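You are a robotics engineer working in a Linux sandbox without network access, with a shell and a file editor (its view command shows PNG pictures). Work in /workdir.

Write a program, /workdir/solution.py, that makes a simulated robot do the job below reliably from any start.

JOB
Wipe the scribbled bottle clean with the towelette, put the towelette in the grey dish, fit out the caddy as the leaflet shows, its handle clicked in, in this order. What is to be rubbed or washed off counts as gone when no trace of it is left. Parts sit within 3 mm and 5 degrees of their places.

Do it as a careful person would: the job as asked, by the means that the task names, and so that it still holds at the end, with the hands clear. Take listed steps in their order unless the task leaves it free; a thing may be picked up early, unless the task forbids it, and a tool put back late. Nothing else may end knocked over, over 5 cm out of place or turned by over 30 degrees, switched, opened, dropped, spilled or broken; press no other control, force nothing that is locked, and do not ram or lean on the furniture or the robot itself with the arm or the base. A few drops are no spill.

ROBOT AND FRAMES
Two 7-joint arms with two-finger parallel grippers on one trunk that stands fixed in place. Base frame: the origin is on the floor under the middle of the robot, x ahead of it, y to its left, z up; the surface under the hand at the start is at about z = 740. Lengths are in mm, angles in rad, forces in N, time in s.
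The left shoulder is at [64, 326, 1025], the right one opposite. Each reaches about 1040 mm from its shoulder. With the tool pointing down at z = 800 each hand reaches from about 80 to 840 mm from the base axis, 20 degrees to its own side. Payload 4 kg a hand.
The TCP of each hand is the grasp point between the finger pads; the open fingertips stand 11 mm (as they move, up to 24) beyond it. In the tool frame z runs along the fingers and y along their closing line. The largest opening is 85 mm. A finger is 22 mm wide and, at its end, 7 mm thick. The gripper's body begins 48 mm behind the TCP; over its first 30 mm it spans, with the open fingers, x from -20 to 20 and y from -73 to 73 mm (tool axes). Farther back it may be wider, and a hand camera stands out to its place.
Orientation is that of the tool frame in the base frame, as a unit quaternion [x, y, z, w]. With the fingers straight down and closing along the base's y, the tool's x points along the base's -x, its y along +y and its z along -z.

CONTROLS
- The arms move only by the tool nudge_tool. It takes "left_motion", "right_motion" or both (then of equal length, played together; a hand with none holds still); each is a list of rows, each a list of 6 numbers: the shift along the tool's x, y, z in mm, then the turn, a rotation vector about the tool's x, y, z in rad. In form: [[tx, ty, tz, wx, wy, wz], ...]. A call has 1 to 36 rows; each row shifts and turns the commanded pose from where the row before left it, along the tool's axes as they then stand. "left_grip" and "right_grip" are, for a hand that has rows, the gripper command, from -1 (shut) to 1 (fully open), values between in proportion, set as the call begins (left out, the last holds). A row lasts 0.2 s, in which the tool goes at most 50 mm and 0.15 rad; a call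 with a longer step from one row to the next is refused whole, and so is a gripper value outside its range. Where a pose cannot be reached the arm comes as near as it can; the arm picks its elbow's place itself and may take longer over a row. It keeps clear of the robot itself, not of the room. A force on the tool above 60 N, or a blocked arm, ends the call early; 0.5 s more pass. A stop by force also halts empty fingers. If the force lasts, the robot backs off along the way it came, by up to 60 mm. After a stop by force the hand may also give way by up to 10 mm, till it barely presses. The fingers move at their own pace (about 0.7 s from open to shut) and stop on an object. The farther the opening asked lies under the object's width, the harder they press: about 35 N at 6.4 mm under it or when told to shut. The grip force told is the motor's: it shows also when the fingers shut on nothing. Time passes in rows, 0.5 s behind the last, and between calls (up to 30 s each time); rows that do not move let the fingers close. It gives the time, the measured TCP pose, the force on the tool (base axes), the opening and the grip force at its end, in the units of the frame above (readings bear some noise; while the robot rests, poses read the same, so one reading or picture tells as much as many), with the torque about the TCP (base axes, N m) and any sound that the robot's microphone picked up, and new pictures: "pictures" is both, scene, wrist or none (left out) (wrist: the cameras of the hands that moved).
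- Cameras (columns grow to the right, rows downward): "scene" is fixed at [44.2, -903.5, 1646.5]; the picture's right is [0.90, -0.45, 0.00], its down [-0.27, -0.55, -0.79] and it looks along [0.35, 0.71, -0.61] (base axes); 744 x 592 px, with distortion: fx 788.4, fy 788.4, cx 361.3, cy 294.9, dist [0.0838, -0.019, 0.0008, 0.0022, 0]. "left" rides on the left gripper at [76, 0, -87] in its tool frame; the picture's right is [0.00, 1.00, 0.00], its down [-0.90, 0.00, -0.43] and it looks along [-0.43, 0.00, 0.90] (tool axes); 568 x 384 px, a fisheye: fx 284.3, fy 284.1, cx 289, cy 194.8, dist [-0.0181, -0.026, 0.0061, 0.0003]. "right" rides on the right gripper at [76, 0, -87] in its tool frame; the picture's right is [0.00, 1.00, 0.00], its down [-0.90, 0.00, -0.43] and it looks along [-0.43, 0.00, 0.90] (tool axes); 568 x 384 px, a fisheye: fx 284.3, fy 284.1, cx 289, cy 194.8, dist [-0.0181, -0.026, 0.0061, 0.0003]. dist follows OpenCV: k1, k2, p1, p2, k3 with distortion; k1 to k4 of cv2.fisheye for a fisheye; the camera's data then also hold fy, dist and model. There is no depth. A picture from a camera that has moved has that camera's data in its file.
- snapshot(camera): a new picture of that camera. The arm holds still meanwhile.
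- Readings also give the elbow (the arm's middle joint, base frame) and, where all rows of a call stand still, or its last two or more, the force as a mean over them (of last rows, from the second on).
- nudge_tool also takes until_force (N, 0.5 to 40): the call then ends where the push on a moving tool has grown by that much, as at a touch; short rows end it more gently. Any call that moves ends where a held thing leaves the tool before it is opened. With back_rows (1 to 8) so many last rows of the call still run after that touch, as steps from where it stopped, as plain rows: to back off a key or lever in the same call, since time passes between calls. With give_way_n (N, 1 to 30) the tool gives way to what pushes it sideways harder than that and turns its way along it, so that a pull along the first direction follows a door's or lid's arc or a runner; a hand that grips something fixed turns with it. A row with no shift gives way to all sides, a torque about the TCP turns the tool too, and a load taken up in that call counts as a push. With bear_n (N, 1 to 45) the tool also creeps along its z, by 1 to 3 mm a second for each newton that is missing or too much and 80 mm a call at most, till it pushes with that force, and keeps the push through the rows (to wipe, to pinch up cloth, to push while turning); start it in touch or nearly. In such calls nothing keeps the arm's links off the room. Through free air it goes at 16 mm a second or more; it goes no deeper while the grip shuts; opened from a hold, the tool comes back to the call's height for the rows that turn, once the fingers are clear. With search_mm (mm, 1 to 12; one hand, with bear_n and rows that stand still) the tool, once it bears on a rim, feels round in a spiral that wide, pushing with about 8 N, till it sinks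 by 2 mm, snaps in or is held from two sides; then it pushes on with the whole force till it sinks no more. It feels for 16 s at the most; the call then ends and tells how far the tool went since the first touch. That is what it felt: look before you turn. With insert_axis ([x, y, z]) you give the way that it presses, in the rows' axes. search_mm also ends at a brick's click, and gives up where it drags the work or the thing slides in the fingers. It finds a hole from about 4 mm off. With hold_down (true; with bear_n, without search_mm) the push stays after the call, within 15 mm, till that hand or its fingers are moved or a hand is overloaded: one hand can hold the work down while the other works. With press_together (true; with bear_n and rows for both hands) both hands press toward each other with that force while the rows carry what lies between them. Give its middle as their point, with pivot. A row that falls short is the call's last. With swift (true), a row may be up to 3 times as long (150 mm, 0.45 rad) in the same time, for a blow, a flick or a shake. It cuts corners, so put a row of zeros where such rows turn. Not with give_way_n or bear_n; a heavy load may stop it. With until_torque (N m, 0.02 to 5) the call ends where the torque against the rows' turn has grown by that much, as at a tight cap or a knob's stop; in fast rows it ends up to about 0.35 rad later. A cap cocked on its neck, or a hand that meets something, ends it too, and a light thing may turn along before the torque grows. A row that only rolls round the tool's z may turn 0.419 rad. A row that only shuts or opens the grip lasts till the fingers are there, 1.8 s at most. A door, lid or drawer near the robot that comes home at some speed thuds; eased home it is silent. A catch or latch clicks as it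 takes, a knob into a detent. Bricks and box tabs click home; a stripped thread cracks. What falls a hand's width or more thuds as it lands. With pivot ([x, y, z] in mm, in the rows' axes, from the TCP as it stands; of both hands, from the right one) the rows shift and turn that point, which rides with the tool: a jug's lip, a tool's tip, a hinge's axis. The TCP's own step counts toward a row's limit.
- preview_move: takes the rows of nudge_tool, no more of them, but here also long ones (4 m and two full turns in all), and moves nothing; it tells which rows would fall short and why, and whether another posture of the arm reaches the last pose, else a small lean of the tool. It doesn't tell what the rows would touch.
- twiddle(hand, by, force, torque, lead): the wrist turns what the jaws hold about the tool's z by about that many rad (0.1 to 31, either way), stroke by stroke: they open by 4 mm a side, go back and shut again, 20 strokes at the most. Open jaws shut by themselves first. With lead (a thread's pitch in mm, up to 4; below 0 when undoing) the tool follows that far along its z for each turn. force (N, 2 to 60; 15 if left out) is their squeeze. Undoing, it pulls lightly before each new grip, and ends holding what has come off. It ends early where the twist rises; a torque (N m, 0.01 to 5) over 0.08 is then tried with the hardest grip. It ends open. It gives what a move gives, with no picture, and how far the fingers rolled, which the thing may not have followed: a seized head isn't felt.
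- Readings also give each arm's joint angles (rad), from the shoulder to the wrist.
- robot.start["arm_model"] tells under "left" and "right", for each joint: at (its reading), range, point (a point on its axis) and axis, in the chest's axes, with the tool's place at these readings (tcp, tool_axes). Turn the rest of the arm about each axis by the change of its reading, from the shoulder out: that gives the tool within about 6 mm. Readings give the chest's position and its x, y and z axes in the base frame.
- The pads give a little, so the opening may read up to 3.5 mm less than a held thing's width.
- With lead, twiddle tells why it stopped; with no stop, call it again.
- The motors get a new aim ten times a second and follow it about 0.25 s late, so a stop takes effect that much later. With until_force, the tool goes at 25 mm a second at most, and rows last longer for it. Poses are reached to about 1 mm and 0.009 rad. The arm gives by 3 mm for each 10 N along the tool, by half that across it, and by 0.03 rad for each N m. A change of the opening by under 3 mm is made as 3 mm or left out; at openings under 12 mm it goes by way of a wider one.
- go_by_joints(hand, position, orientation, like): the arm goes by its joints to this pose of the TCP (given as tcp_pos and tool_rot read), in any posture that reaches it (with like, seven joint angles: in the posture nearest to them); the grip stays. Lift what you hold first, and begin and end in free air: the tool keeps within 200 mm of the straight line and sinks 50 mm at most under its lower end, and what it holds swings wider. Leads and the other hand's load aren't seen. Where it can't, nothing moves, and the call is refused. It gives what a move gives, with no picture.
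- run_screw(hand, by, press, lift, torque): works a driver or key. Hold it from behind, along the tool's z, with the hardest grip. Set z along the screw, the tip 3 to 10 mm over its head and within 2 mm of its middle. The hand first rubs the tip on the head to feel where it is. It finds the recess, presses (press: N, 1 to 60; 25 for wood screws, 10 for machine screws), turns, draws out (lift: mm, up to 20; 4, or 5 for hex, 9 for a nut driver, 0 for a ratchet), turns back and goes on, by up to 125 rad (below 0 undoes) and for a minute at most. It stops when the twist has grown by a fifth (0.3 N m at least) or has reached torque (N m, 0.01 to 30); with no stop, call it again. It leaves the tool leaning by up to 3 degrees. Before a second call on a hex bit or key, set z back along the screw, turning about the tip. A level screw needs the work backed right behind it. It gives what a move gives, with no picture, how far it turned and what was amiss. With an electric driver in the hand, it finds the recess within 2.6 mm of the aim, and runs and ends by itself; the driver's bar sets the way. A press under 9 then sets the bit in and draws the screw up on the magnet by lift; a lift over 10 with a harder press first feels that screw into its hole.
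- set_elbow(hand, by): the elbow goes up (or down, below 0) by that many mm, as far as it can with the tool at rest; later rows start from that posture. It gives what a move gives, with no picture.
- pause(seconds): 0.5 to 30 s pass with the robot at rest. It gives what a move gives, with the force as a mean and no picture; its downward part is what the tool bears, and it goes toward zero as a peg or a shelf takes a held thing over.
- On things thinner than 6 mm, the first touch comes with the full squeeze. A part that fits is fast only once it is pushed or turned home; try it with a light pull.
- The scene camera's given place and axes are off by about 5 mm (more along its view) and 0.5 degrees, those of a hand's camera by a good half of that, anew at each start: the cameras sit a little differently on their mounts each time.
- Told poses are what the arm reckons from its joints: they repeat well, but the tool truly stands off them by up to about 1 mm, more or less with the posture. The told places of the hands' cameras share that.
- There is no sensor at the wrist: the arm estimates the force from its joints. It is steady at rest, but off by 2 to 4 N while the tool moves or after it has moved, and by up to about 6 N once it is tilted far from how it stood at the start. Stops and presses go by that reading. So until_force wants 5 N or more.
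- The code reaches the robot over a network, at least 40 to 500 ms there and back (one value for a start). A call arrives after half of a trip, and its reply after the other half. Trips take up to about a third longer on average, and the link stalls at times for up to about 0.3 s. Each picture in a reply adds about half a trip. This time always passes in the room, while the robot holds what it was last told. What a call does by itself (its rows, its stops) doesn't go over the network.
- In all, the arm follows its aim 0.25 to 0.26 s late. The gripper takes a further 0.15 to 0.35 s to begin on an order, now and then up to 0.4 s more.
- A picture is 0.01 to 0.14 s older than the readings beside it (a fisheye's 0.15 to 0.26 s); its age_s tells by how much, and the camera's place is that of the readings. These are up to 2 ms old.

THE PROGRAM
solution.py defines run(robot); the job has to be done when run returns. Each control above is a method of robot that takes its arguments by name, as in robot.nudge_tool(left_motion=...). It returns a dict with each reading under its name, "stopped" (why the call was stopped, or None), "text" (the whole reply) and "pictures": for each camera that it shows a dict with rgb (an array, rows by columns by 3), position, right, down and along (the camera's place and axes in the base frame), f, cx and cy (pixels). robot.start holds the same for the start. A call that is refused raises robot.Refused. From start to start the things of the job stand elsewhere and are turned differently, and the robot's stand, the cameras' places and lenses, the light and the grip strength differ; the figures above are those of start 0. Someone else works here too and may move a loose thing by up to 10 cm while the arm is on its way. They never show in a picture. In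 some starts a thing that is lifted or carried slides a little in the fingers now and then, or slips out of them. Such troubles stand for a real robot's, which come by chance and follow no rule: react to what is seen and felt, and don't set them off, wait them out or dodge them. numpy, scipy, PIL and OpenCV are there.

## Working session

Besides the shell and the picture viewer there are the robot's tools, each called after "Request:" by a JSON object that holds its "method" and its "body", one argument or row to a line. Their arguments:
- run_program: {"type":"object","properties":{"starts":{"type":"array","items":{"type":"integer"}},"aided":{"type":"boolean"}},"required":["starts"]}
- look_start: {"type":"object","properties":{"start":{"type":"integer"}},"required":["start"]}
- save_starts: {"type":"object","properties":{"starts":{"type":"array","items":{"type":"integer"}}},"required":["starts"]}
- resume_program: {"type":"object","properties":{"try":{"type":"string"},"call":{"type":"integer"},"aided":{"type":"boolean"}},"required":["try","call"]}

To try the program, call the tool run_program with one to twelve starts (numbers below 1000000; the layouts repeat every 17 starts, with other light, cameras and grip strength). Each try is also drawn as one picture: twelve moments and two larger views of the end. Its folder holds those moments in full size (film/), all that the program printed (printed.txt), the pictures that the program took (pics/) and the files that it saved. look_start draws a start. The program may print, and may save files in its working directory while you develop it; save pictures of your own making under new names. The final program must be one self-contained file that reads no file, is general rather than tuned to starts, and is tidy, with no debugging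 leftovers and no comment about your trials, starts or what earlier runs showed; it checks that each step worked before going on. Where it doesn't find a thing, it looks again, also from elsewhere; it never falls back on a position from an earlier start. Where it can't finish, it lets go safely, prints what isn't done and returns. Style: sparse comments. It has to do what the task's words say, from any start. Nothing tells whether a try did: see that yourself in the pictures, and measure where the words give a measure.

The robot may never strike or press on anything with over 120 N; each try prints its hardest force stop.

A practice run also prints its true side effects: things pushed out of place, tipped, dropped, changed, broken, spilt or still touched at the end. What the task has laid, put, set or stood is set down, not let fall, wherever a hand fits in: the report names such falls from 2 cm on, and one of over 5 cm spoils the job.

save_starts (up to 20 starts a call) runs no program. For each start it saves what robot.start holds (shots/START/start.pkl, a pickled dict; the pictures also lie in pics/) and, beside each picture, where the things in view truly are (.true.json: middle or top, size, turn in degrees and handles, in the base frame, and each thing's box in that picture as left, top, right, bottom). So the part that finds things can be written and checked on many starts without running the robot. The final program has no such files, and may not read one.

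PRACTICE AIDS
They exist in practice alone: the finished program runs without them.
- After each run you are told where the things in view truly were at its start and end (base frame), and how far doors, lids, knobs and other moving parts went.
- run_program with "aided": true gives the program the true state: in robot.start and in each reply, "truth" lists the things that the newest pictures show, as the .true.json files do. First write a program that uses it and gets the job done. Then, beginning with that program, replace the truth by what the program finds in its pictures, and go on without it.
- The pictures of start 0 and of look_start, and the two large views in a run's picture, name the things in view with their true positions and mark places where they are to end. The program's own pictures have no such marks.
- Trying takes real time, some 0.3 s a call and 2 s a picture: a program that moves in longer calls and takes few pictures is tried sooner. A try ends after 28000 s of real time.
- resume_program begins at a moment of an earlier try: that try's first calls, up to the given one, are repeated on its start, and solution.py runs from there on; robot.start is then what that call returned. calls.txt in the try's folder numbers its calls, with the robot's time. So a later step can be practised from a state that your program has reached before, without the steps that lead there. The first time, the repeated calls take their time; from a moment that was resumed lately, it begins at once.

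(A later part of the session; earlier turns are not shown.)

Request:
{"method": "run_program", "body": {
  "starts": [140,141,142,143,144,145,146,147,148,149,150,151],
  "aided": true
}}

```text
start 140: the program ran to its end; ended at 777 s after 313 calls; force stops 0; side effects: none; picture: runs/023_start140/film.png
truly, at the start (base frame, mm): towelette middle [503.0, 69.0, 745.0], its own corners [[444.0, 142.0, 740.0], [437.0, 13.0, 741.0], [561.0, 1.0, 742.0], [569.0, 137.0, 740.0]], 92% lying open; scribbled bottle middle [581.0, -408.0, 806.0], turned 141.0 degrees; grey dish top [513.0, 340.0, 743.0], turned -90.0 degrees; toiletry caddy middle [587.0, -141.0, 775.0], turned -173.0 degrees; long divider middle [770.0, 391.0, 783.0], turned -73.0 degrees; short divider middle [693.0, 368.0, 783.0], turned -73.0 degrees; short divider middle [732.0, 379.0, 783.0], turned -73.0 degrees; bath foam bottle middle [470.0, -327.0, 803.0], turned -7.0 degrees; hair oil bottle middle [691.0, 48.0, 804.0], turned -99.0 degrees; talc shaker middle [759.0, 142.0, 797.0], turned -92.0 degrees; hand cream tube middle [833.0, 73.0, 800.0], turned -38.0 degrees; deodorant stick middle [546.0, -281.0, 796.0], turned 14.0 degrees; carrying handle middle [808.0, 403.0, 815.0], turned -73.0 degrees; corner cap middle [560.0, 732.0, 764.0], turned 90.0 degrees; grey dish middle [513.0, 340.0, 751.0], turned -90.0 degrees; rack post middle [618.0, 732.0, 795.0], turned 90.0 degrees
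truly, at the end (base frame, mm): towelette middle [540.0, 338.0, 752.0], its own corners [[525.0, 298.0, 747.0], [567.0, 298.0, 744.0], [557.0, 397.0, 745.0], [480.0, 375.0, 744.0]], 48% lying open; scribbled bottle middle [667.0, -168.0, 810.0], turned -173.0 degrees; grey dish top [513.0, 340.0, 743.0], turned -90.0 degrees; toiletry caddy middle [588.0, -142.0, 775.0], turned -174.0 degrees; long divider middle [588.0, -142.0, 782.0], turned -174.0 degrees; short divider middle [626.0, -138.0, 782.0], turned -84.0 degrees; short divider middle [550.0, -146.0, 782.0], turned -84.0 degrees; bath foam bottle middle [516.0, -186.0, 807.0], turned 6.0 degrees; hair oil bottle middle [591.0, -177.0, 808.0], turned -174.0 degrees; talc shaker middle [507.0, -115.0, 801.0], turned 104.0 degrees; hand cream tube middle [659.0, -98.0, 804.0], turned 5.0 degrees; deodorant stick middle [583.0, -106.0, 800.0], turned 7.0 degrees; carrying handle middle [588.0, -142.0, 862.0], turned -174.0 degrees; grey dish middle [513.0, 340.0, 751.0], turned -90.0 degrees; soap saucer middle [546.0, -680.0, 751.0], turned -86.0 degrees; guest soap middle [478.0, -765.0, 753.0], turned -98.0 degrees
real 2283 cpu 49 [311] let_go 
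 [311] recover

start 141: the program ran to its end; ended at 862 s after 370 calls; force stops 0; side effects: none; picture: runs/023_start141/film.png
truly, at the start (base frame, mm): towelette middle [403.0, 119.0, 745.0], its own corners [[344.0, 192.0, 740.0], [337.0, 63.0, 741.0], [461.0, 51.0, 742.0], [469.0, 187.0, 740.0]], 92% lying open; scribbled bottle middle [391.0, -4.0, 806.0], turned -172.0 degrees; grey dish top [413.0, 390.0, 743.0], turned -90.0 degrees; toiletry caddy middle [553.0, 110.0, 775.0], turned -88.0 degrees; long divider middle [675.0, 417.0, 783.0], turned -106.0 degrees; short divider middle [598.0, 439.0, 783.0], turned -106.0 degrees; short divider middle [636.0, 428.0, 783.0], turned -106.0 degrees; bath foam bottle middle [492.0, -353.0, 803.0], turned -165.0 degrees; hair oil bottle middle [596.0, -87.0, 804.0], turned -102.0 degrees; talc shaker middle [697.0, -86.0, 797.0], turned 7.0 degrees; hand cream tube middle [607.0, -268.0, 800.0], turned -154.0 degrees; deodorant stick middle [419.0, -182.0, 796.0], turned -137.0 degrees; carrying handle middle [713.0, 406.0, 815.0], turned -106.0 degrees; grey dish middle [413.0, 390.0, 751.0], turned -90.0 degrees; divider stand middle [655.0, 423.0, 752.0], turned -106.0 degrees
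truly, at the end (base frame, mm): towelette middle [417.0, 375.0, 752.0], its own corners [[379.0, 400.0, 751.0], [389.0, 346.0, 744.0], [477.0, 352.0, 749.0], [454.0, 440.0, 755.0]], 48% lying open; scribbled bottle middle [585.0, 188.0, 810.0], turned -88.0 degrees; grey dish top [413.0, 390.0, 743.0], turned -90.0 degrees; toiletry caddy middle [553.0, 111.0, 775.0], turned -88.0 degrees; long divider middle [553.0, 111.0, 782.0], turned -88.0 degrees; short divider middle [552.0, 149.0, 782.0], turned 2.0 degrees; short divider middle [555.0, 73.0, 782.0], turned 2.0 degrees; bath foam bottle middle [590.0, 36.0, 807.0], turned 92.0 degrees; hair oil bottle middle [588.0, 112.0, 808.0], turned -88.0 degrees; talc shaker middle [519.0, 34.0, 801.0], turned 44.0 degrees; hand cream tube middle [515.0, 186.0, 804.0], turned 92.0 degrees; deodorant stick middle [517.0, 111.0, 800.0], turned 91.0 degrees; carrying handle middle [553.0, 111.0, 862.0], turned -88.0 degrees; grey dish middle [413.0, 390.0, 751.0], turned -90.0 degrees; soap saucer middle [446.0, -630.0, 751.0], turned -86.0 degrees; orange miniature middle [587.0, -620.0, 779.0], turned -90.0 degrees
real 2321 cpu 51 [368] let_go 
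 [368] recover

start 142: the program ran to its end; ended at 675 s after 317 calls; force stops 0; side effects: none; picture: runs/023_start142/film.png
truly, at the start (base frame, mm): towelette middle [353.0, 69.0, 745.0], its own corners [[294.0, 142.0, 740.0], [287.0, 13.0, 741.0], [411.0, 1.0, 742.0], [419.0, 137.0, 740.0]], 92% lying open; scribbled bottle middle [388.0, -182.0, 806.0], turned -6.0 degrees; grey dish top [363.0, 340.0, 743.0], turned -90.0 degrees; toiletry caddy middle [575.0, 53.0, 775.0], turned -98.0 degrees; long divider middle [592.0, 359.0, 783.0], turned -82.0 degrees; short divider middle [512.0, 348.0, 783.0], turned -82.0 degrees; short divider middle [552.0, 354.0, 783.0], turned -82.0 degrees; bath foam bottle middle [425.0, -380.0, 803.0], turned -44.0 degrees; hair oil bottle middle [614.0, -195.0, 804.0], turned -40.0 degrees; talc shaker middle [329.0, -74.0, 797.0], turned -144.0 degrees; hand cream tube middle [590.0, -321.0, 800.0], turned 75.0 degrees; deodorant stick middle [466.0, -208.0, 796.0], turned 58.0 degrees; carrying handle middle [631.0, 365.0, 815.0], turned -82.0 degrees; grey dish middle [363.0, 340.0, 751.0], turned -90.0 degrees; divider stand middle [572.0, 357.0, 752.0], turned -82.0 degrees
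truly, at the end (base frame, mm): towelette middle [367.0, 351.0, 752.0], its own corners [[413.0, 292.0, 753.0], [411.0, 377.0, 744.0], [326.0, 361.0, 745.0], [349.0, 308.0, 744.0]], 54% lying open; scribbled bottle middle [620.0, 124.0, 810.0], turned -99.0 degrees; grey dish top [363.0, 340.0, 743.0], turned -90.0 degrees; toiletry caddy middle [576.0, 54.0, 775.0], turned -98.0 degrees; long divider middle [576.0, 54.0, 782.0], turned -98.0 degrees; short divider middle [582.0, 91.0, 782.0], turned -8.0 degrees; short divider middle [571.0, 16.0, 782.0], turned -8.0 degrees; bath foam bottle middle [601.0, -27.0, 807.0], turned -98.0 degrees; hair oil bottle middle [611.0, 47.0, 808.0], turned -98.0 degrees; talc shaker middle [532.0, -18.0, 801.0], turned 77.0 degrees; hand cream tube middle [552.0, 133.0, 804.0], turned 83.0 degrees; deodorant stick middle [542.0, 59.0, 800.0], turned -99.0 degrees; carrying handle middle [576.0, 54.0, 862.0], turned -97.0 degrees; grey dish middle [363.0, 340.0, 751.0], turned -90.0 degrees; divider stand middle [572.0, 357.0, 752.0], turned -82.0 degrees; orange miniature middle [537.0, -670.0, 779.0], turned -90.0 degrees
real 2090 cpu 39 [315] let_go 
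 [315] recover

start 143: the program ran to its end; ended at 698 s after 322 calls; force stops 0; side effects: none; picture: runs/023_start143/film.png
truly, at the start (base frame, mm): towelette middle [353.0, 169.0, 745.0], its own corners [[294.0, 242.0, 740.0], [287.0, 113.0, 741.0], [411.0, 101.0, 742.0], [419.0, 237.0, 740.0]], 92% lying open; scribbled bottle middle [380.0, -57.0, 806.0], turned -171.0 degrees; grey dish top [363.0, 440.0, 743.0], turned -90.0 degrees; toiletry caddy middle [513.0, 102.0, 775.0], turned -96.0 degrees; long divider middle [622.0, 458.0, 783.0], turned -94.0 degrees; short divider middle [542.0, 464.0, 783.0], turned -94.0 degrees; short divider middle [582.0, 461.0, 783.0], turned -94.0 degrees; bath foam bottle middle [343.0, -139.0, 803.0], turned -28.0 degrees; hair oil bottle middle [531.0, -80.0, 804.0], turned -8.0 degrees; talc shaker middle [651.0, -64.0, 797.0], turned 149.0 degrees; hand cream tube middle [462.0, -80.0, 800.0], turned 7.0 degrees; deodorant stick middle [308.0, -227.0, 796.0], turned 91.0 degrees; carrying handle middle [662.0, 455.0, 815.0], turned -94.0 degrees; grey dish middle [363.0, 440.0, 751.0], turned -90.0 degrees; divider stand middle [602.0, 460.0, 752.0], turned -94.0 degrees
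truly, at the end (base frame, mm): towelette middle [369.0, 427.0, 752.0], its own corners [[345.0, 483.0, 765.0], [330.0, 399.0, 747.0], [427.0, 385.0, 744.0], [410.0, 490.0, 744.0]], 54% lying open; scribbled bottle middle [558.0, 173.0, 810.0], turned -97.0 degrees; grey dish top [363.0, 440.0, 743.0], turned -90.0 degrees; toiletry caddy middle [514.0, 102.0, 775.0], turned -97.0 degrees; long divider middle [514.0, 102.0, 782.0], turned -97.0 degrees; short divider middle [518.0, 140.0, 782.0], turned -7.0 degrees; short divider middle [510.0, 64.0, 782.0], turned -7.0 degrees; bath foam bottle middle [540.0, 22.0, 807.0], turned -97.0 degrees; hair oil bottle middle [550.0, 98.0, 808.0], turned -93.0 degrees; talc shaker middle [472.0, 31.0, 801.0], turned -97.0 degrees; hand cream tube middle [488.0, 183.0, 804.0], turned 83.0 degrees; deodorant stick middle [479.0, 106.0, 800.0], turned -97.0 degrees; carrying handle middle [514.0, 102.0, 862.0], turned -97.0 degrees; orange miniature middle [537.0, -570.0, 779.0], turned -90.0 degrees; grey dish middle [363.0, 440.0, 751.0], turned -90.0 degrees; soap saucer middle [396.0, -580.0, 751.0], turned -86.0 degrees
real 2169 cpu 71 [320] let_go 
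 [320] recover

start 144: the program ran to its end; ended at 787 s after 395 calls; force stops 0; side effects: none; picture: runs/023_start144/film.png
truly, at the start (base frame, mm): towelette middle [503.0, 169.0, 745.0], its own corners [[444.0, 242.0, 740.0], [437.0, 113.0, 741.0], [561.0, 101.0, 742.0], [569.0, 237.0, 740.0]], 92% lying open; scribbled bottle middle [549.0, -171.0, 806.0], turned -163.0 degrees; grey dish top [513.0, 440.0, 743.0], turned -90.0 degrees; toiletry caddy middle [669.0, 156.0, 775.0], turned -84.0 degrees; long divider middle [766.0, 462.0, 783.0], turned -92.0 degrees; short divider middle [686.0, 465.0, 783.0], turned -92.0 degrees; short divider middle [726.0, 463.0, 783.0], turned -92.0 degrees; bath foam bottle middle [579.0, -97.0, 803.0], turned -13.0 degrees; hair oil bottle middle [518.0, -304.0, 804.0], turned 166.0 degrees; talc shaker middle [766.0, -32.0, 797.0], turned -46.0 degrees; hand cream tube middle [678.0, -73.0, 800.0], turned 153.0 degrees; deodorant stick middle [697.0, -253.0, 796.0], turned 71.0 degrees; carrying handle middle [806.0, 460.0, 815.0], turned -92.0 degrees; corner cap middle [560.0, 832.0, 764.0], turned 90.0 degrees; rack post middle [618.0, 832.0, 795.0], turned 90.0 degrees; corner cap middle [560.0, 936.0, 764.0], turned 90.0 degrees
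truly, at the end (base frame, mm): towelette middle [527.0, 443.0, 753.0], its own corners [[582.0, 431.0, 755.0], [566.0, 508.0, 745.0], [451.0, 462.0, 746.0], [511.0, 373.0, 769.0]], 54% lying open; scribbled bottle middle [700.0, 234.0, 810.0], turned -84.0 degrees; toiletry caddy middle [671.0, 155.0, 775.0], turned -85.0 degrees; long divider middle [671.0, 155.0, 782.0], turned -85.0 degrees; short divider middle [668.0, 193.0, 782.0], turned 5.0 degrees; short divider middle [675.0, 117.0, 782.0], turned 5.0 degrees; bath foam bottle middle [713.0, 84.0, 807.0], turned -86.0 degrees; hair oil bottle middle [707.0, 160.0, 808.0], turned -86.0 degrees; talc shaker middle [644.0, 76.0, 801.0], turned 20.0 degrees; hand cream tube middle [628.0, 228.0, 804.0], turned 95.0 degrees; deodorant stick middle [637.0, 152.0, 800.0], turned 95.0 degrees; carrying handle middle [671.0, 155.0, 862.0], turned -85.0 degrees; grey dish middle [513.0, 440.0, 751.0], turned -90.0 degrees; soap saucer middle [546.0, -580.0, 751.0], turned -86.0 degrees; guest soap middle [478.0, -665.0, 753.0], turned -98.0 degrees; orange miniature middle [687.0, -570.0, 779.0], turned -90.0 degrees
real 2040 cpu 53 [392] let_go 
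 [392] recover

start 145: the program ran to its end; ended at 775 s after 338 calls; force stops 0; side effects: none; picture: runs/023_start145/film.png
truly, at the start (base frame, mm): towelette middle [453.0, 69.0, 745.0], its own corners [[394.0, 142.0, 740.0], [387.0, 13.0, 741.0], [511.0, 1.0, 742.0], [519.0, 137.0, 740.0]], 92% lying open; scribbled bottle middle [675.0, -309.0, 806.0], turned 179.0 degrees; grey dish top [463.0, 340.0, 743.0], turned -90.0 degrees; toiletry caddy middle [636.0, 29.0, 775.0], turned 93.0 degrees; long divider middle [698.0, 377.0, 783.0], turned -68.0 degrees; short divider middle [624.0, 346.0, 783.0], turned -68.0 degrees; short divider middle [661.0, 361.0, 783.0], turned -68.0 degrees; bath foam bottle middle [425.0, -196.0, 803.0], turned 23.0 degrees; hair oil bottle middle [482.0, -271.0, 804.0], turned -177.0 degrees; talc shaker middle [615.0, -181.0, 797.0], turned 154.0 degrees; hand cream tube middle [752.0, -361.0, 800.0], turned -172.0 degrees; deodorant stick middle [504.0, -82.0, 796.0], turned 26.0 degrees; carrying handle middle [735.0, 392.0, 815.0], turned -68.0 degrees; grey dish middle [463.0, 340.0, 751.0], turned -90.0 degrees; divider stand middle [679.0, 369.0, 752.0], turned -68.0 degrees
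truly, at the end (base frame, mm): towelette middle [440.0, 343.0, 755.0], its own corners [[462.0, 308.0, 782.0], [482.0, 404.0, 744.0], [402.0, 392.0, 767.0], [392.0, 308.0, 767.0]], 51% lying open; scribbled bottle middle [668.0, 107.0, 810.0], turned -88.0 degrees; grey dish top [463.0, 340.0, 743.0], turned -90.0 degrees; toiletry caddy middle [637.0, 29.0, 775.0], turned 93.0 degrees; long divider middle [637.0, 29.0, 782.0], turned -87.0 degrees; short divider middle [636.0, 67.0, 782.0], turned 3.0 degrees; short divider middle [640.0, -9.0, 782.0], turned 3.0 degrees; bath foam bottle middle [677.0, -46.0, 807.0], turned -87.0 degrees; hair oil bottle middle [673.0, 30.0, 808.0], turned -87.0 degrees; talc shaker middle [606.0, -48.0, 801.0], turned -115.0 degrees; hand cream tube middle [598.0, 104.0, 804.0], turned -87.0 degrees; deodorant stick middle [603.0, 28.0, 800.0], turned -88.0 degrees; carrying handle middle [637.0, 29.0, 862.0], turned -87.0 degrees; grey dish middle [463.0, 340.0, 751.0], turned -90.0 degrees; soap saucer middle [496.0, -680.0, 751.0], turned -86.0 degrees; divider stand middle [679.0, 369.0, 752.0], turned -68.0 degrees
real 2126 cpu 57 [336] let_go 
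 [336] recover

start 146: the program ran to its end; ended at 940 s after 387 calls; force stops 0; side effects: none; picture: runs/023_start146/film.png
truly, at the start (base frame, mm): towelette middle [503.0, 19.0, 745.0], its own corners [[444.0, 92.0, 740.0], [437.0, -37.0, 741.0], [561.0, -49.0, 742.0], [569.0, 87.0, 740.0]], 92% lying open; scribbled bottle middle [511.0, -325.0, 806.0], turned -63.0 degrees; grey dish top [513.0, 290.0, 743.0], turned -90.0 degrees; toiletry caddy middle [666.0, -8.0, 775.0], turned -87.0 degrees; long divider middle [725.0, 335.0, 783.0], turned -95.0 degrees; short divider middle [645.0, 343.0, 783.0], turned -95.0 degrees; short divider middle [685.0, 339.0, 783.0], turned -95.0 degrees; bath foam bottle middle [811.0, -458.0, 803.0], turned 61.0 degrees; hair oil bottle middle [450.0, -199.0, 804.0], turned -71.0 degrees; talc shaker middle [817.0, -53.0, 797.0], turned -98.0 degrees; hand cream tube middle [782.0, -350.0, 800.0], turned 73.0 degrees; deodorant stick middle [823.0, -255.0, 796.0], turned -136.0 degrees; carrying handle middle [764.0, 332.0, 815.0], turned -95.0 degrees; grey dish middle [513.0, 290.0, 751.0], turned -90.0 degrees
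truly, at the end (base frame, mm): towelette middle [527.0, 290.0, 752.0], its own corners [[558.0, 344.0, 762.0], [499.0, 309.0, 744.0], [541.0, 303.0, 744.0], [571.0, 256.0, 744.0]], 31% lying open; scribbled bottle middle [699.0, 68.0, 810.0], turned 93.0 degrees; grey dish top [513.0, 290.0, 743.0], turned -90.0 degrees; toiletry caddy middle [667.0, -9.0, 775.0], turned -87.0 degrees; long divider middle [667.0, -9.0, 782.0], turned -87.0 degrees; short divider middle [666.0, 30.0, 782.0], turned 3.0 degrees; short divider middle [669.0, -47.0, 782.0], turned -177.0 degrees; bath foam bottle middle [707.0, -84.0, 807.0], turned 93.0 degrees; hair oil bottle middle [702.0, -8.0, 808.0], turned -87.0 degrees; talc shaker middle [636.0, -87.0, 801.0], turned -165.0 degrees; hand cream tube middle [627.0, 66.0, 804.0], turned 93.0 degrees; deodorant stick middle [632.0, -12.0, 800.0], turned -88.0 degrees; carrying handle middle [667.0, -9.0, 862.0], turned -87.0 degrees; grey dish middle [513.0, 290.0, 751.0], turned -90.0 degrees; rack post middle [618.0, 682.0, 795.0], turned 90.0 degrees; rack post middle [676.0, 682.0, 795.0], turned 90.0 degrees
real 2564 cpu 42 [385] let_go 
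 [385] recover

start 147: the program ran to its end; ended at 802 s after 393 calls; force stops 0; side effects: none; picture: runs/023_start147/film.png
truly, at the start (base frame, mm): towelette middle [453.0, 19.0, 745.0], its own corners [[394.0, 92.0, 740.0], [387.0, -37.0, 741.0], [511.0, -49.0, 742.0], [519.0, 87.0, 740.0]], 92% lying open; scribbled bottle middle [596.0, -279.0, 806.0], turned -50.0 degrees; grey dish top [463.0, 290.0, 743.0], turned -90.0 degrees; toiletry caddy middle [641.0, -90.0, 775.0], turned -96.0 degrees; long divider middle [675.0, 311.0, 783.0], turned -99.0 degrees; short divider middle [596.0, 324.0, 783.0], turned -99.0 degrees; short divider middle [635.0, 318.0, 783.0], turned -99.0 degrees; bath foam bottle middle [542.0, -381.0, 803.0], turned 122.0 degrees; hair oil bottle middle [776.0, -59.0, 804.0], turned -54.0 degrees; talc shaker middle [797.0, -314.0, 797.0], turned 23.0 degrees; hand cream tube middle [482.0, -235.0, 800.0], turned -21.0 degrees; deodorant stick middle [816.0, -433.0, 796.0], turned 143.0 degrees; carrying handle middle [714.0, 305.0, 815.0], turned -99.0 degrees; grey dish middle [463.0, 290.0, 751.0], turned -90.0 degrees; divider stand middle [655.0, 315.0, 752.0], turned -99.0 degrees
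truly, at the end (base frame, mm): towelette middle [448.0, 293.0, 753.0], its own corners [[505.0, 339.0, 750.0], [418.0, 326.0, 744.0], [443.0, 264.0, 744.0], [495.0, 260.0, 761.0]], 43% lying open; scribbled bottle middle [689.0, -21.0, 810.0], turned -97.0 degrees; grey dish top [463.0, 290.0, 743.0], turned -90.0 degrees; toiletry caddy middle [644.0, -92.0, 775.0], turned -97.0 degrees; long divider middle [644.0, -92.0, 782.0], turned -97.0 degrees; short divider middle [649.0, -54.0, 782.0], turned -7.0 degrees; short divider middle [638.0, -130.0, 782.0], turned -7.0 degrees; bath foam bottle middle [668.0, -172.0, 807.0], turned -97.0 degrees; hair oil bottle middle [679.0, -98.0, 808.0], turned -97.0 degrees; talc shaker middle [599.0, -163.0, 801.0], turned -149.0 degrees; hand cream tube middle [618.0, -10.0, 804.0], turned 83.0 degrees; deodorant stick middle [609.0, -88.0, 800.0], turned -96.0 degrees; carrying handle middle [644.0, -92.0, 862.0], turned -97.0 degrees; grey dish middle [463.0, 290.0, 751.0], turned -90.0 degrees; rack post middle [626.0, 682.0, 795.0], turned 90.0 degrees; divider stand middle [655.0, 315.0, 752.0], turned -99.0 degrees
real 2764 cpu 41 [391] let_go 
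 [391] recover

start 148: the program ran to its end; ended at 807 s after 435 calls; force stops 0; side effects: none; picture: runs/023_start148/film.png
truly, at the start (base frame, mm): towelette middle [453.0, 119.0, 745.0], its own corners [[394.0, 192.0, 740.0], [387.0, 63.0, 741.0], [511.0, 51.0, 742.0], [519.0, 187.0, 740.0]], 92% lying open; scribbled bottle middle [451.0, -81.0, 806.0], turned 139.0 degrees; grey dish top [463.0, 390.0, 743.0], turned -90.0 degrees; toiletry caddy middle [619.0, 92.0, 775.0], turned 85.0 degrees; long divider middle [691.0, 441.0, 783.0], turned -103.0 degrees; short divider middle [613.0, 459.0, 783.0], turned -103.0 degrees; short divider middle [652.0, 450.0, 783.0], turned -103.0 degrees; bath foam bottle middle [402.0, -266.0, 803.0], turned -54.0 degrees; hair oil bottle middle [753.0, 78.0, 804.0], turned -80.0 degrees; talc shaker middle [622.0, -337.0, 797.0], turned 150.0 degrees; hand cream tube middle [607.0, -206.0, 800.0], turned 123.0 degrees; deodorant stick middle [477.0, -324.0, 796.0], turned 18.0 degrees; carrying handle middle [730.0, 432.0, 815.0], turned -103.0 degrees; grey dish middle [463.0, 390.0, 751.0], turned -90.0 degrees
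truly, at the end (base frame, mm): towelette middle [459.0, 391.0, 753.0], its own corners [[486.0, 340.0, 746.0], [507.0, 459.0, 746.0], [394.0, 420.0, 746.0], [417.0, 330.0, 758.0]], 55% lying open; scribbled bottle middle [660.0, 166.0, 810.0], turned -92.0 degrees; grey dish top [463.0, 390.0, 743.0], turned -90.0 degrees; toiletry caddy middle [618.0, 93.0, 775.0], turned 86.0 degrees; long divider middle [618.0, 93.0, 782.0], turned -94.0 degrees; short divider middle [620.0, 131.0, 782.0], turned -3.0 degrees; short divider middle [615.0, 55.0, 782.0], turned -3.0 degrees; bath foam bottle middle [648.0, 13.0, 807.0], turned -94.0 degrees; hair oil bottle middle [653.0, 90.0, 808.0], turned -92.0 degrees; talc shaker middle [622.0, -337.0, 797.0], turned 150.0 degrees; hand cream tube middle [587.0, 172.0, 804.0], turned 86.0 degrees; deodorant stick middle [583.0, 96.0, 800.0], turned -93.0 degrees; carrying handle middle [730.0, 432.0, 815.0], turned -103.0 degrees; grey dish middle [463.0, 390.0, 751.0], turned -90.0 degrees; soap saucer middle [496.0, -630.0, 751.0], turned -86.0 degrees; orange miniature middle [637.0, -620.0, 779.0], turned -90.0 degrees
real 2030 cpu 37 [434] let_go 
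 [434] recover

start 149: the program ran to its end; ended at 467 s after 197 calls; force stops 0; side effects: cd purple is still touched; cd wipe is still touched; picture: runs/023_start149/film.png
truly, at the start (base frame, mm): towelette middle [453.0, 169.0, 745.0], its own corners [[394.0, 242.0, 740.0], [387.0, 113.0, 741.0], [511.0, 101.0, 742.0], [519.0, 237.0, 740.0]], 92% lying open; scribbled bottle middle [658.0, -122.0, 806.0], turned -61.0 degrees; grey dish top [463.0, 440.0, 743.0], turned -90.0 degrees; toiletry caddy middle [625.0, 184.0, 775.0], turned -95.0 degrees; long divider middle [689.0, 496.0, 783.0], turned -78.0 degrees; short divider middle [611.0, 479.0, 783.0], turned -78.0 degrees; short divider middle [650.0, 488.0, 783.0], turned -78.0 degrees; bath foam bottle middle [572.0, -73.0, 803.0], turned -60.0 degrees; hair oil bottle middle [604.0, -251.0, 804.0], turned -140.0 degrees; talc shaker middle [680.0, -20.0, 797.0], turned 158.0 degrees; hand cream tube middle [497.0, -284.0, 800.0], turned -27.0 degrees; deodorant stick middle [459.0, -94.0, 796.0], turned 41.0 degrees; carrying handle middle [728.0, 505.0, 815.0], turned -78.0 degrees
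truly, at the end (base frame, mm): towelette middle [430.0, 299.0, 836.0], its own corners [[400.0, 271.0, 836.0], [429.0, 289.0, 835.0], [473.0, 318.0, 793.0], [378.0, 320.0, 821.0]], 31% lying open; scribbled bottle middle [451.0, 263.0, 813.0], turned -174.0 degrees; grey dish top [463.0, 452.0, 743.0], turned -90.0 degrees; toiletry caddy middle [625.0, 184.0, 775.0], turned -95.0 degrees; long divider middle [689.0, 496.0, 783.0], turned -78.0 degrees; short divider middle [611.0, 479.0, 783.0], turned -78.0 degrees; short divider middle [650.0, 488.0, 783.0], turned -78.0 degrees; bath foam bottle middle [572.0, -73.0, 803.0], turned -60.0 degrees; hair oil bottle middle [604.0, -251.0, 804.0], turned -140.0 degrees; talc shaker middle [680.0, -20.0, 797.0], turned 158.0 degrees; hand cream tube middle [497.0, -284.0, 800.0], turned -27.0 degrees; deodorant stick middle [459.0, -94.0, 796.0], turned 41.0 degrees; carrying handle middle [728.0, 505.0, 815.0], turned -78.0 degrees; grey dish middle [463.0, 452.0, 751.0], turned -90.0 degrees; divider stand middle [670.0, 492.0, 752.0], turned -78.0 degrees; leaflet middle [880.0, 104.0, 873.0], turned -96.0 degrees
real 3484 cpu 114    NOWAY 198 the right hand cannot get out of the way [432. 306. 863.] [ 520. -180.  873.]
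The hands are not clear yet: the right hand cannot get out of the way

start 150: the program ran to its end; ended at 698 s after 347 calls; force stops 0; side effects: none; picture: runs/023_start150/film.png
truly, at the start (base frame, mm): towelette middle [403.0, 19.0, 745.0], its own corners [[344.0, 92.0, 740.0], [337.0, -37.0, 741.0], [461.0, -49.0, 742.0], [469.0, 87.0, 740.0]], 92% lying open; scribbled bottle middle [458.0, -294.0, 806.0], turned -157.0 degrees; grey dish top [413.0, 290.0, 743.0], turned -90.0 degrees; toiletry caddy middle [576.0, -30.0, 775.0], turned -92.0 degrees; long divider middle [677.0, 329.0, 783.0], turned -99.0 degrees; short divider middle [598.0, 342.0, 783.0], turned -99.0 degrees; short divider middle [637.0, 335.0, 783.0], turned -99.0 degrees; bath foam bottle middle [452.0, -122.0, 803.0], turned 114.0 degrees; hair oil bottle middle [721.0, 96.0, 804.0], turned -148.0 degrees; talc shaker middle [473.0, -443.0, 797.0], turned -45.0 degrees; hand cream tube middle [700.0, -321.0, 800.0], turned 176.0 degrees; deodorant stick middle [554.0, -284.0, 796.0], turned -43.0 degrees; carrying handle middle [716.0, 323.0, 815.0], turned -99.0 degrees; grey dish middle [413.0, 290.0, 751.0], turned -90.0 degrees; divider stand middle [657.0, 332.0, 752.0], turned -99.0 degrees; leaflet middle [877.0, -3.0, 873.0], turned -92.0 degrees
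truly, at the end (base frame, mm): towelette middle [421.0, 296.0, 752.0], its own corners [[396.0, 278.0, 778.0], [470.0, 248.0, 744.0], [455.0, 367.0, 750.0], [389.0, 312.0, 754.0]], 40% lying open; scribbled bottle middle [615.0, 44.0, 810.0], turned -93.0 degrees; grey dish top [413.0, 290.0, 743.0], turned -90.0 degrees; toiletry caddy middle [578.0, -29.0, 775.0], turned -93.0 degrees; long divider middle [578.0, -30.0, 782.0], turned -93.0 degrees; short divider middle [580.0, 8.0, 782.0], turned -3.0 degrees; short divider middle [576.0, -67.0, 782.0], turned -3.0 degrees; bath foam bottle middle [610.0, -108.0, 807.0], turned -92.0 degrees; hair oil bottle middle [613.0, -31.0, 808.0], turned -96.0 degrees; talc shaker middle [541.0, -104.0, 801.0], turned 115.0 degrees; hand cream tube middle [546.0, 49.0, 804.0], turned -92.0 degrees; deodorant stick middle [543.0, -27.0, 800.0], turned -91.0 degrees; carrying handle middle [578.0, -29.0, 862.0], turned -93.0 degrees; grey dish middle [413.0, 290.0, 751.0], turned -90.0 degrees; rack post middle [576.0, 682.0, 795.0], turned 90.0 degrees; divider stand middle [657.0, 332.0, 752.0], turned -99.0 degrees
real 1987 cpu 39 [345] let_go 
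 [345] recover

start 151: the program ran to its end; ended at 813 s after 336 calls; force stops 0; side effects: none; picture: runs/023_start151/film.png
truly, at the start (base frame, mm): towelette middle [403.0, 119.0, 745.0], its own corners [[344.0, 192.0, 740.0], [337.0, 63.0, 741.0], [461.0, 51.0, 742.0], [469.0, 187.0, 740.0]], 92% lying open; scribbled bottle middle [585.0, -148.0, 806.0], turned 61.0 degrees; grey dish top [413.0, 390.0, 743.0], turned -90.0 degrees; toiletry caddy middle [570.0, 87.0, 775.0], turned -82.0 degrees; long divider middle [660.0, 416.0, 783.0], turned -107.0 degrees; short divider middle [584.0, 439.0, 783.0], turned -107.0 degrees; short divider middle [622.0, 427.0, 783.0], turned -107.0 degrees; bath foam bottle middle [487.0, -171.0, 803.0], turned 79.0 degrees; hair oil bottle middle [598.0, -238.0, 804.0], turned 65.0 degrees; talc shaker middle [396.0, -280.0, 797.0], turned -64.0 degrees; hand cream tube middle [365.0, -167.0, 800.0], turned 71.0 degrees; deodorant stick middle [413.0, -44.0, 796.0], turned 102.0 degrees; carrying handle middle [698.0, 404.0, 815.0], turned -107.0 degrees; grey dish middle [413.0, 390.0, 751.0], turned -90.0 degrees; leaflet middle [804.0, -5.0, 873.0], turned -89.0 degrees
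truly, at the end (base frame, mm): towelette middle [415.0, 398.0, 751.0], its own corners [[361.0, 461.0, 754.0], [389.0, 384.0, 745.0], [482.0, 350.0, 744.0], [437.0, 442.0, 744.0]], 65% lying open; scribbled bottle middle [599.0, 169.0, 810.0], turned -83.0 degrees; grey dish top [413.0, 390.0, 743.0], turned -90.0 degrees; toiletry caddy middle [573.0, 87.0, 775.0], turned -82.0 degrees; long divider middle [574.0, 87.0, 782.0], turned -83.0 degrees; short divider middle [569.0, 125.0, 782.0], turned 8.0 degrees; short divider middle [578.0, 49.0, 782.0], turned 7.0 degrees; bath foam bottle middle [621.0, 13.0, 807.0], turned -83.0 degrees; hair oil bottle middle [611.0, 90.0, 808.0], turned -84.0 degrees; talc shaker middle [547.0, 3.0, 801.0], turned 74.0 degrees; hand cream tube middle [529.0, 161.0, 804.0], turned -81.0 degrees; deodorant stick middle [538.0, 82.0, 800.0], turned -82.0 degrees; carrying handle middle [573.0, 87.0, 862.0], turned -82.0 degrees; grey dish middle [413.0, 390.0, 751.0], turned -90.0 degrees; soap saucer middle [446.0, -630.0, 751.0], turned -86.0 degrees; orange miniature middle [587.0, -620.0, 779.0], turned -90.0 degrees
real 2313 cpu 41 [334] let_go 
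 [334] recover
```

```bash
cd /workdir/dev; python3 rep.py 023 2>&1 | cut -c1-220 | head -120
```

```text
== 023_start140 calls 314 takes bott2 long1 firs1 seco1 oil1 foam1 crea1 deod1 talc1 hand1 side 2 rest 1 pass 0
   46 bottle does not lie right for wiping 
   306 The job is done. 
   true misfit  co 1.2/1 oi 0.7/0 fo 1.0/0 tu 1.6/-1 de 1.7/1 ta 1.4/-82
== 023_start141 calls 371 takes bott2 long1 firs1 seco1 oil1 foam1 crea2 deod1 talc3 hand1 side 4 rest 2 pass 0
   95 long divider has slipped out of the left hand 
   285 right hand was stopped: stopped: the held thing left the tool 
   364 The job is done. 
   true misfit  co 0.7/0 oi 0.3/0 fo 0.8/0 tu 0.2/0 de 1.5/-1 ta 1.6/-48
== 023_start142 calls 318 takes bott2 long1 firs1 seco1 oil1 foam1 crea1 deod1 talc1 hand1 side 1 rest 1 pass 0
   43 something is in the way of the bottle 
   311 The job is done. 
   true misfit  co 1.6/-1 oi 2.1/0 fo 0.9/0 tu 1.5/1 de 0.9/-1 ta 2.0/-5
== 023_start143 calls 323 takes bott2 long1 firs1 seco1 oil1 foam1 crea1 deod1 talc1 hand1 side 3 rest 1 pass 0
   316 The job is done. 
   true misfit  co 0.5/0 oi 1.1/4 fo 0.4/0 tu 1.0/0 de 0.3/0 ta 2.3/0
== 023_start144 calls 396 takes bott10 long1 firs1 seco1 oil2 foam1 crea1 deod1 talc2 hand1 side 3 rest 2 pass 0
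   143 left hand was stopped: stopped: the held thing left the tool 
   148 no free way for the left hand x5
   387 The job is done. 
   true misfit  co 0.6/1 oi 2.1/-1 fo 2.0/-1 tu 1.3/0 de 1.1/0 ta 1.4/-75
== 023_start145 calls 339 takes bott2 long1 firs1 seco1 oil1 foam1 crea2 deod1 talc1 hand1 side 2 rest 1 pass 0
   36 no free way for the right hand 
   332 The job is done. 
   true misfit  co 0.2/-1 oi 1.2/0 fo 1.1/0 tu 0.7/0 de 1.4/-1 ta 1.0/-28
== 023_start146 calls 388 takes bott2 long1 firs2 seco2 oil1 foam2 crea2 deod2 talc1 hand1 side 2 rest 1 pass 0
   111 left hand was stopped: stopped: the held thing left the tool x2
   217 bath foam is not where it was 
   380 The job is done. 
   true misfit  co 1.3/0 oi 0.9/0 fo 1.1/0 tu 1.1/0 de 1.2/-1 ta 0.2/-78
== 023_start147 calls 394 takes bott2 long1 firs1 seco1 oil1 foam1 crea2 deod1 talc2 hand1 side 2 rest 1 pass 0
   85 dish is not where it was 
   386 The job is done. 
   true misfit  co 0.9/0 oi 1.7/0 fo 1.6/0 tu 2.0/0 de 0.3/1 ta 0.9/-52
== 023_start148 calls 436 takes bott2 long1 firs1 seco1 oil1 foam1 crea1 deod12 side 1 rest 1 pass 0
   434 Not done: fitting out the caddy (the deodorant does not get into its place). 
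   true misfit  co 1.7/2 oi 0.6/2 fo 1.4/0 tu 1.3/0 de 0.6/1 ta 29.2/64
== 023_start149 calls 198 takes bott1 side 8 rest 0 pass 0
   71 bottle does not lie right for wiping x4
   132 dish is not where it was 
   141 left hand was stopped: stopped: the arm was blocked (hand on the other arm) x2
   181 bottle does not lie right for wiping 
   190 left hand was stopped: out of reach x2
   197 Not done: wiping the bottle; putting the bottle down; putting the towelette in the dish; fitting out 
   198 The hands are not clear yet: the right hand cannot get out of the way x3
   true misfit  co 145.6/-79 oi 29.0/-45 fo 32.1/35 tu 55.1/68 de 106.8/-44 ta 48.2/73
== 023_start150 calls 348 takes bott2 long2 firs1 seco1 oil2 foam1 crea1 deod1 talc1 hand1 side 1 rest 1 pass 0
   91 left hand was stopped: stopped: the held thing left the tool 
   340 The job is done. 
   true misfit  co 2.5/0 oi 0.2/-3 fo 1.3/1 tu 0.8/1 de 0.2/2 ta 2.2/28
== 023_start151 calls 337 takes bott2 long1 firs1 seco1 oil1 foam1 crea1 deod1 talc2 hand1 side 2 rest 1 pass 0
   328 The job is done. 
   true misfit  co 2.3/-1 oi 3.7/-2 fo 4.2/-1 tu 3.7/1 de 0.2/0 ta 4.0/-24
```

```bash
cd /workdir; tail -n 75 runs/023_start151/out.txt | cut -c1-200
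```

```text
 [196] check_grasp left -> [618 16 918] y-83 t0 ERR [0 0.2 -0.1] 0.4 t0 slid [0 0 0] [0 0 0]
 [199] lower left -> 0.04
 [203] track caddy -> [574 88 775] y-82 t0 ERR [0.1 -0.2 0.2] -0.4 t0
 [208] track caddy -> [574 88 775] y-82 t0 ERR [-0.3 -0.3 0.3] -0.3 t0
 [208] track bath foam -> [619 17 807] y-84 t0 ERR [0.1 -0.3 0.2] -1.3 t0 misfit 0.3 2.0
[203] inspect bath foam -> True
[208] plan hand cream -> (goal left <seat c0.0 w14> [529 159 744] None)
[208] take left hand cream <seat c0.0 w14>
 [211] track hand cream -> [365 -167 800] y71 t0 ERR [-0.3 -0.2 -0 ] 0.1 t0
 [213] close_gently left <seat c0.0 w14> -> 12.0 24.3 [0.1 -1.2 1.3]
[216] seat left
 [219] track caddy -> [573 87 775] y-83 t0 ERR [-0.7 -1.2 0.3] -0.8 t0
  [219] side_view left
 [219] check_grasp left -> [528 156 919] y-85 t1 ERR [-0 -1.1 1.8] -2.1 t1 slid [-1.8 0.4 -1.5] [0.4 0.2 2.8]
 [224] lower left -> 1.87
 [228] track caddy -> [573 87 775] y-83 t0 ERR [-0.6 -1.2 0.3] -0.7 t0
 [232] track caddy -> [573 87 775] y-82 t0 ERR [-0.6 -0.9 0.3] -0.5 t0
 [232] track hand cream -> [530 159 804] y-81 t0 ERR [0 -0.1 0.2] -0.1 t0 misfit 1.7 1.3
[228] inspect hand cream -> True
[232] plan deodorant -> (goal left <seat c0.0 w30> [538 82 744] None)
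[232] take left deodorant <seat c0.0 w30>
 [234] track deodorant -> [412 -45 796] y101 t0 ERR [-1.1 -0.6 -0.2] -1.3 t0
 [236] close_on left <seat c0.0 w30> -> 30.0 40.4 [0.5 -0.1 0.7]
[238] seat left
 [240] track caddy -> [574 88 775] y-82 t0 ERR [-0.2 -0.4 0.4] -0.4 t0
 [240] check_grasp left -> [539 82 911] y-82 t0 ERR [-0.4 0.3 -0.2] -1.1 t1 slid [0 0 0] [0 0 0]
 [245] lower left -> -0.46
 [249] track caddy -> [574 88 775] y-83 t0 ERR [-0.3 -0.4 0.3] -0.5 t0
 [253] track caddy -> [574 87 775] y-82 t0 ERR [-0.2 -0.8 0.3] -0.4 t0
 [253] track deodorant -> [539 82 800] y-85 t0 ERR [-0.2 -1 0 ] -3.8 t0 misfit 0.6 2.4
[249] inspect deodorant -> True
[253] plan talc -> (goal right <seat c0.0 w44> [549 7 744] None)
[253] take right talc <seat c0.0 w44>
 [255] track talc -> [394 -280 797] y139 t0 ERR [-1.6 -0.3 0.2] 22.8 t0
 [257] close_on right <seat c0.0 w44> -> 43.6 39.3 [0.7 0.5 1.6]
[259] seat right
 [262] track caddy -> [573 88 775] y-82 t0 ERR [-0.5 0.4 0.2] -0.4 t0
  [262] side_view right
 [262] check_grasp right -> [548 8 913] y-82 t0 ERR [0.9 -1 1.3] 23.6 t0 slid [-0.1 -0.1 -1.5] [0 -0 -0]
 [270] lower right -> 1.16
 [274] track caddy -> [573 88 775] y-82 t0 ERR [-1 0.4 0.2] -0.2 t0
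 [278] track caddy -> [573 88 775] y-82 t0 ERR [-1 -0.3 0.2] -0.4 t0
 [278] track talc -> [547 9 801] y-82 t0 ERR [-0.6 0.1 0.2] 23.6 t0 misfit 2.0 0.0
[274] inspect talc -> False
[278] plan talc -> (goal left <seat c0.0 w44> [548 7 744] None)
[278] take left talc <seat c0.0 w44>
 [281] track talc -> [548 9 801] y-82 t0 ERR [-0.4 0.3 0.5] 23.6 t0 misfit 2.1 0.1
 [284] close_on left <seat c0.0 w44> -> 43.6 39.5 [-1.1 -2 0.3]
[286] seat left
 [290] lower left -> 0.97
 [294] track caddy -> [573 88 775] y-82 t0 ERR [-0.7 -0.3 0.2] -0.5 t0
 [298] track caddy -> [573 88 775] y-82 t0 ERR [-0.9 -0.3 0.4] -0.4 t0
 [298] track talc -> [549 7 801] y-82 t0 ERR [-0.3 0.3 0.2] 23.6 t0 misfit 0.4 0.0
[294] inspect talc -> True
 [302] track caddy -> [573 88 775] y-82 t0 ERR [-1 -0.2 0.4] -0.4 t0
 [302] track conditioner bottle -> [598 166 810] y-84 t0 ERR [-0.2 0.4 0.4] -1.0 t0 misfit 1.7 1.6
 [302] track hair oil -> [609 91 808] y-82 t0 ERR [-1.2 -0.2 0.3] 1.7 t0 misfit 1.9 0.0
 [302] track bath foam -> [619 17 807] y-81 t0 ERR [-0.2 -0 0.2] 1.5 t0 misfit 0.7 0.9
 [302] track hand cream -> [530 159 805] y-81 t0 ERR [-0.5 0.3 0.5] -0.0 t0 misfit 1.6 1.3
 [302] track deodorant -> [538 83 800] y-82 t0 ERR [-0.8 0.3 0.1] -0.6 t0 misfit 0.2 0.8
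 [302] track talc -> [548 7 801] y-82 t0 ERR [-1 0.3 0.4] 23.7 t0 misfit 0.4 0.0
[298] review -> None
[302] plan handle -> (goal left <seat c0.0 w18> [573 88 792] None)
[302] take left handle <seat c0.0 w18>
 [304] track handle -> [698 404 816] y-107 t1 ERR [0.2 -0.1 0.7] 0.1 t0
 [308] close_on left <seat c0.0 w18> -> 17.6 39.9 [-0.1 -1.3 0.3]
[310] seat_handle left
 [312] track caddy -> [574 88 775] y-82 t0 ERR [-0.3 -0.2 0.5] -0.3 t0
 [312] check_grasp left -> [573 88 896] y-82 t0 ERR [-1.5 0 0.5] -0.3 t1 slid [-0 -0 -0.4] [0 0 0]
 [321] track caddy -> [573 88 775] y-83 t0 ERR [-0.7 -0.4 0.4] -0.5 t0
 [321] check_grasp left -> [573 88 889] y-82 t0 ERR [-0.6 -0 1.3] -0.3 t0 slid [-0 -0 -0.6] [0 -0 -0]
 [328] lower left -> 17.81
The job is done.
[334] let_go 
 [334] recover 
```

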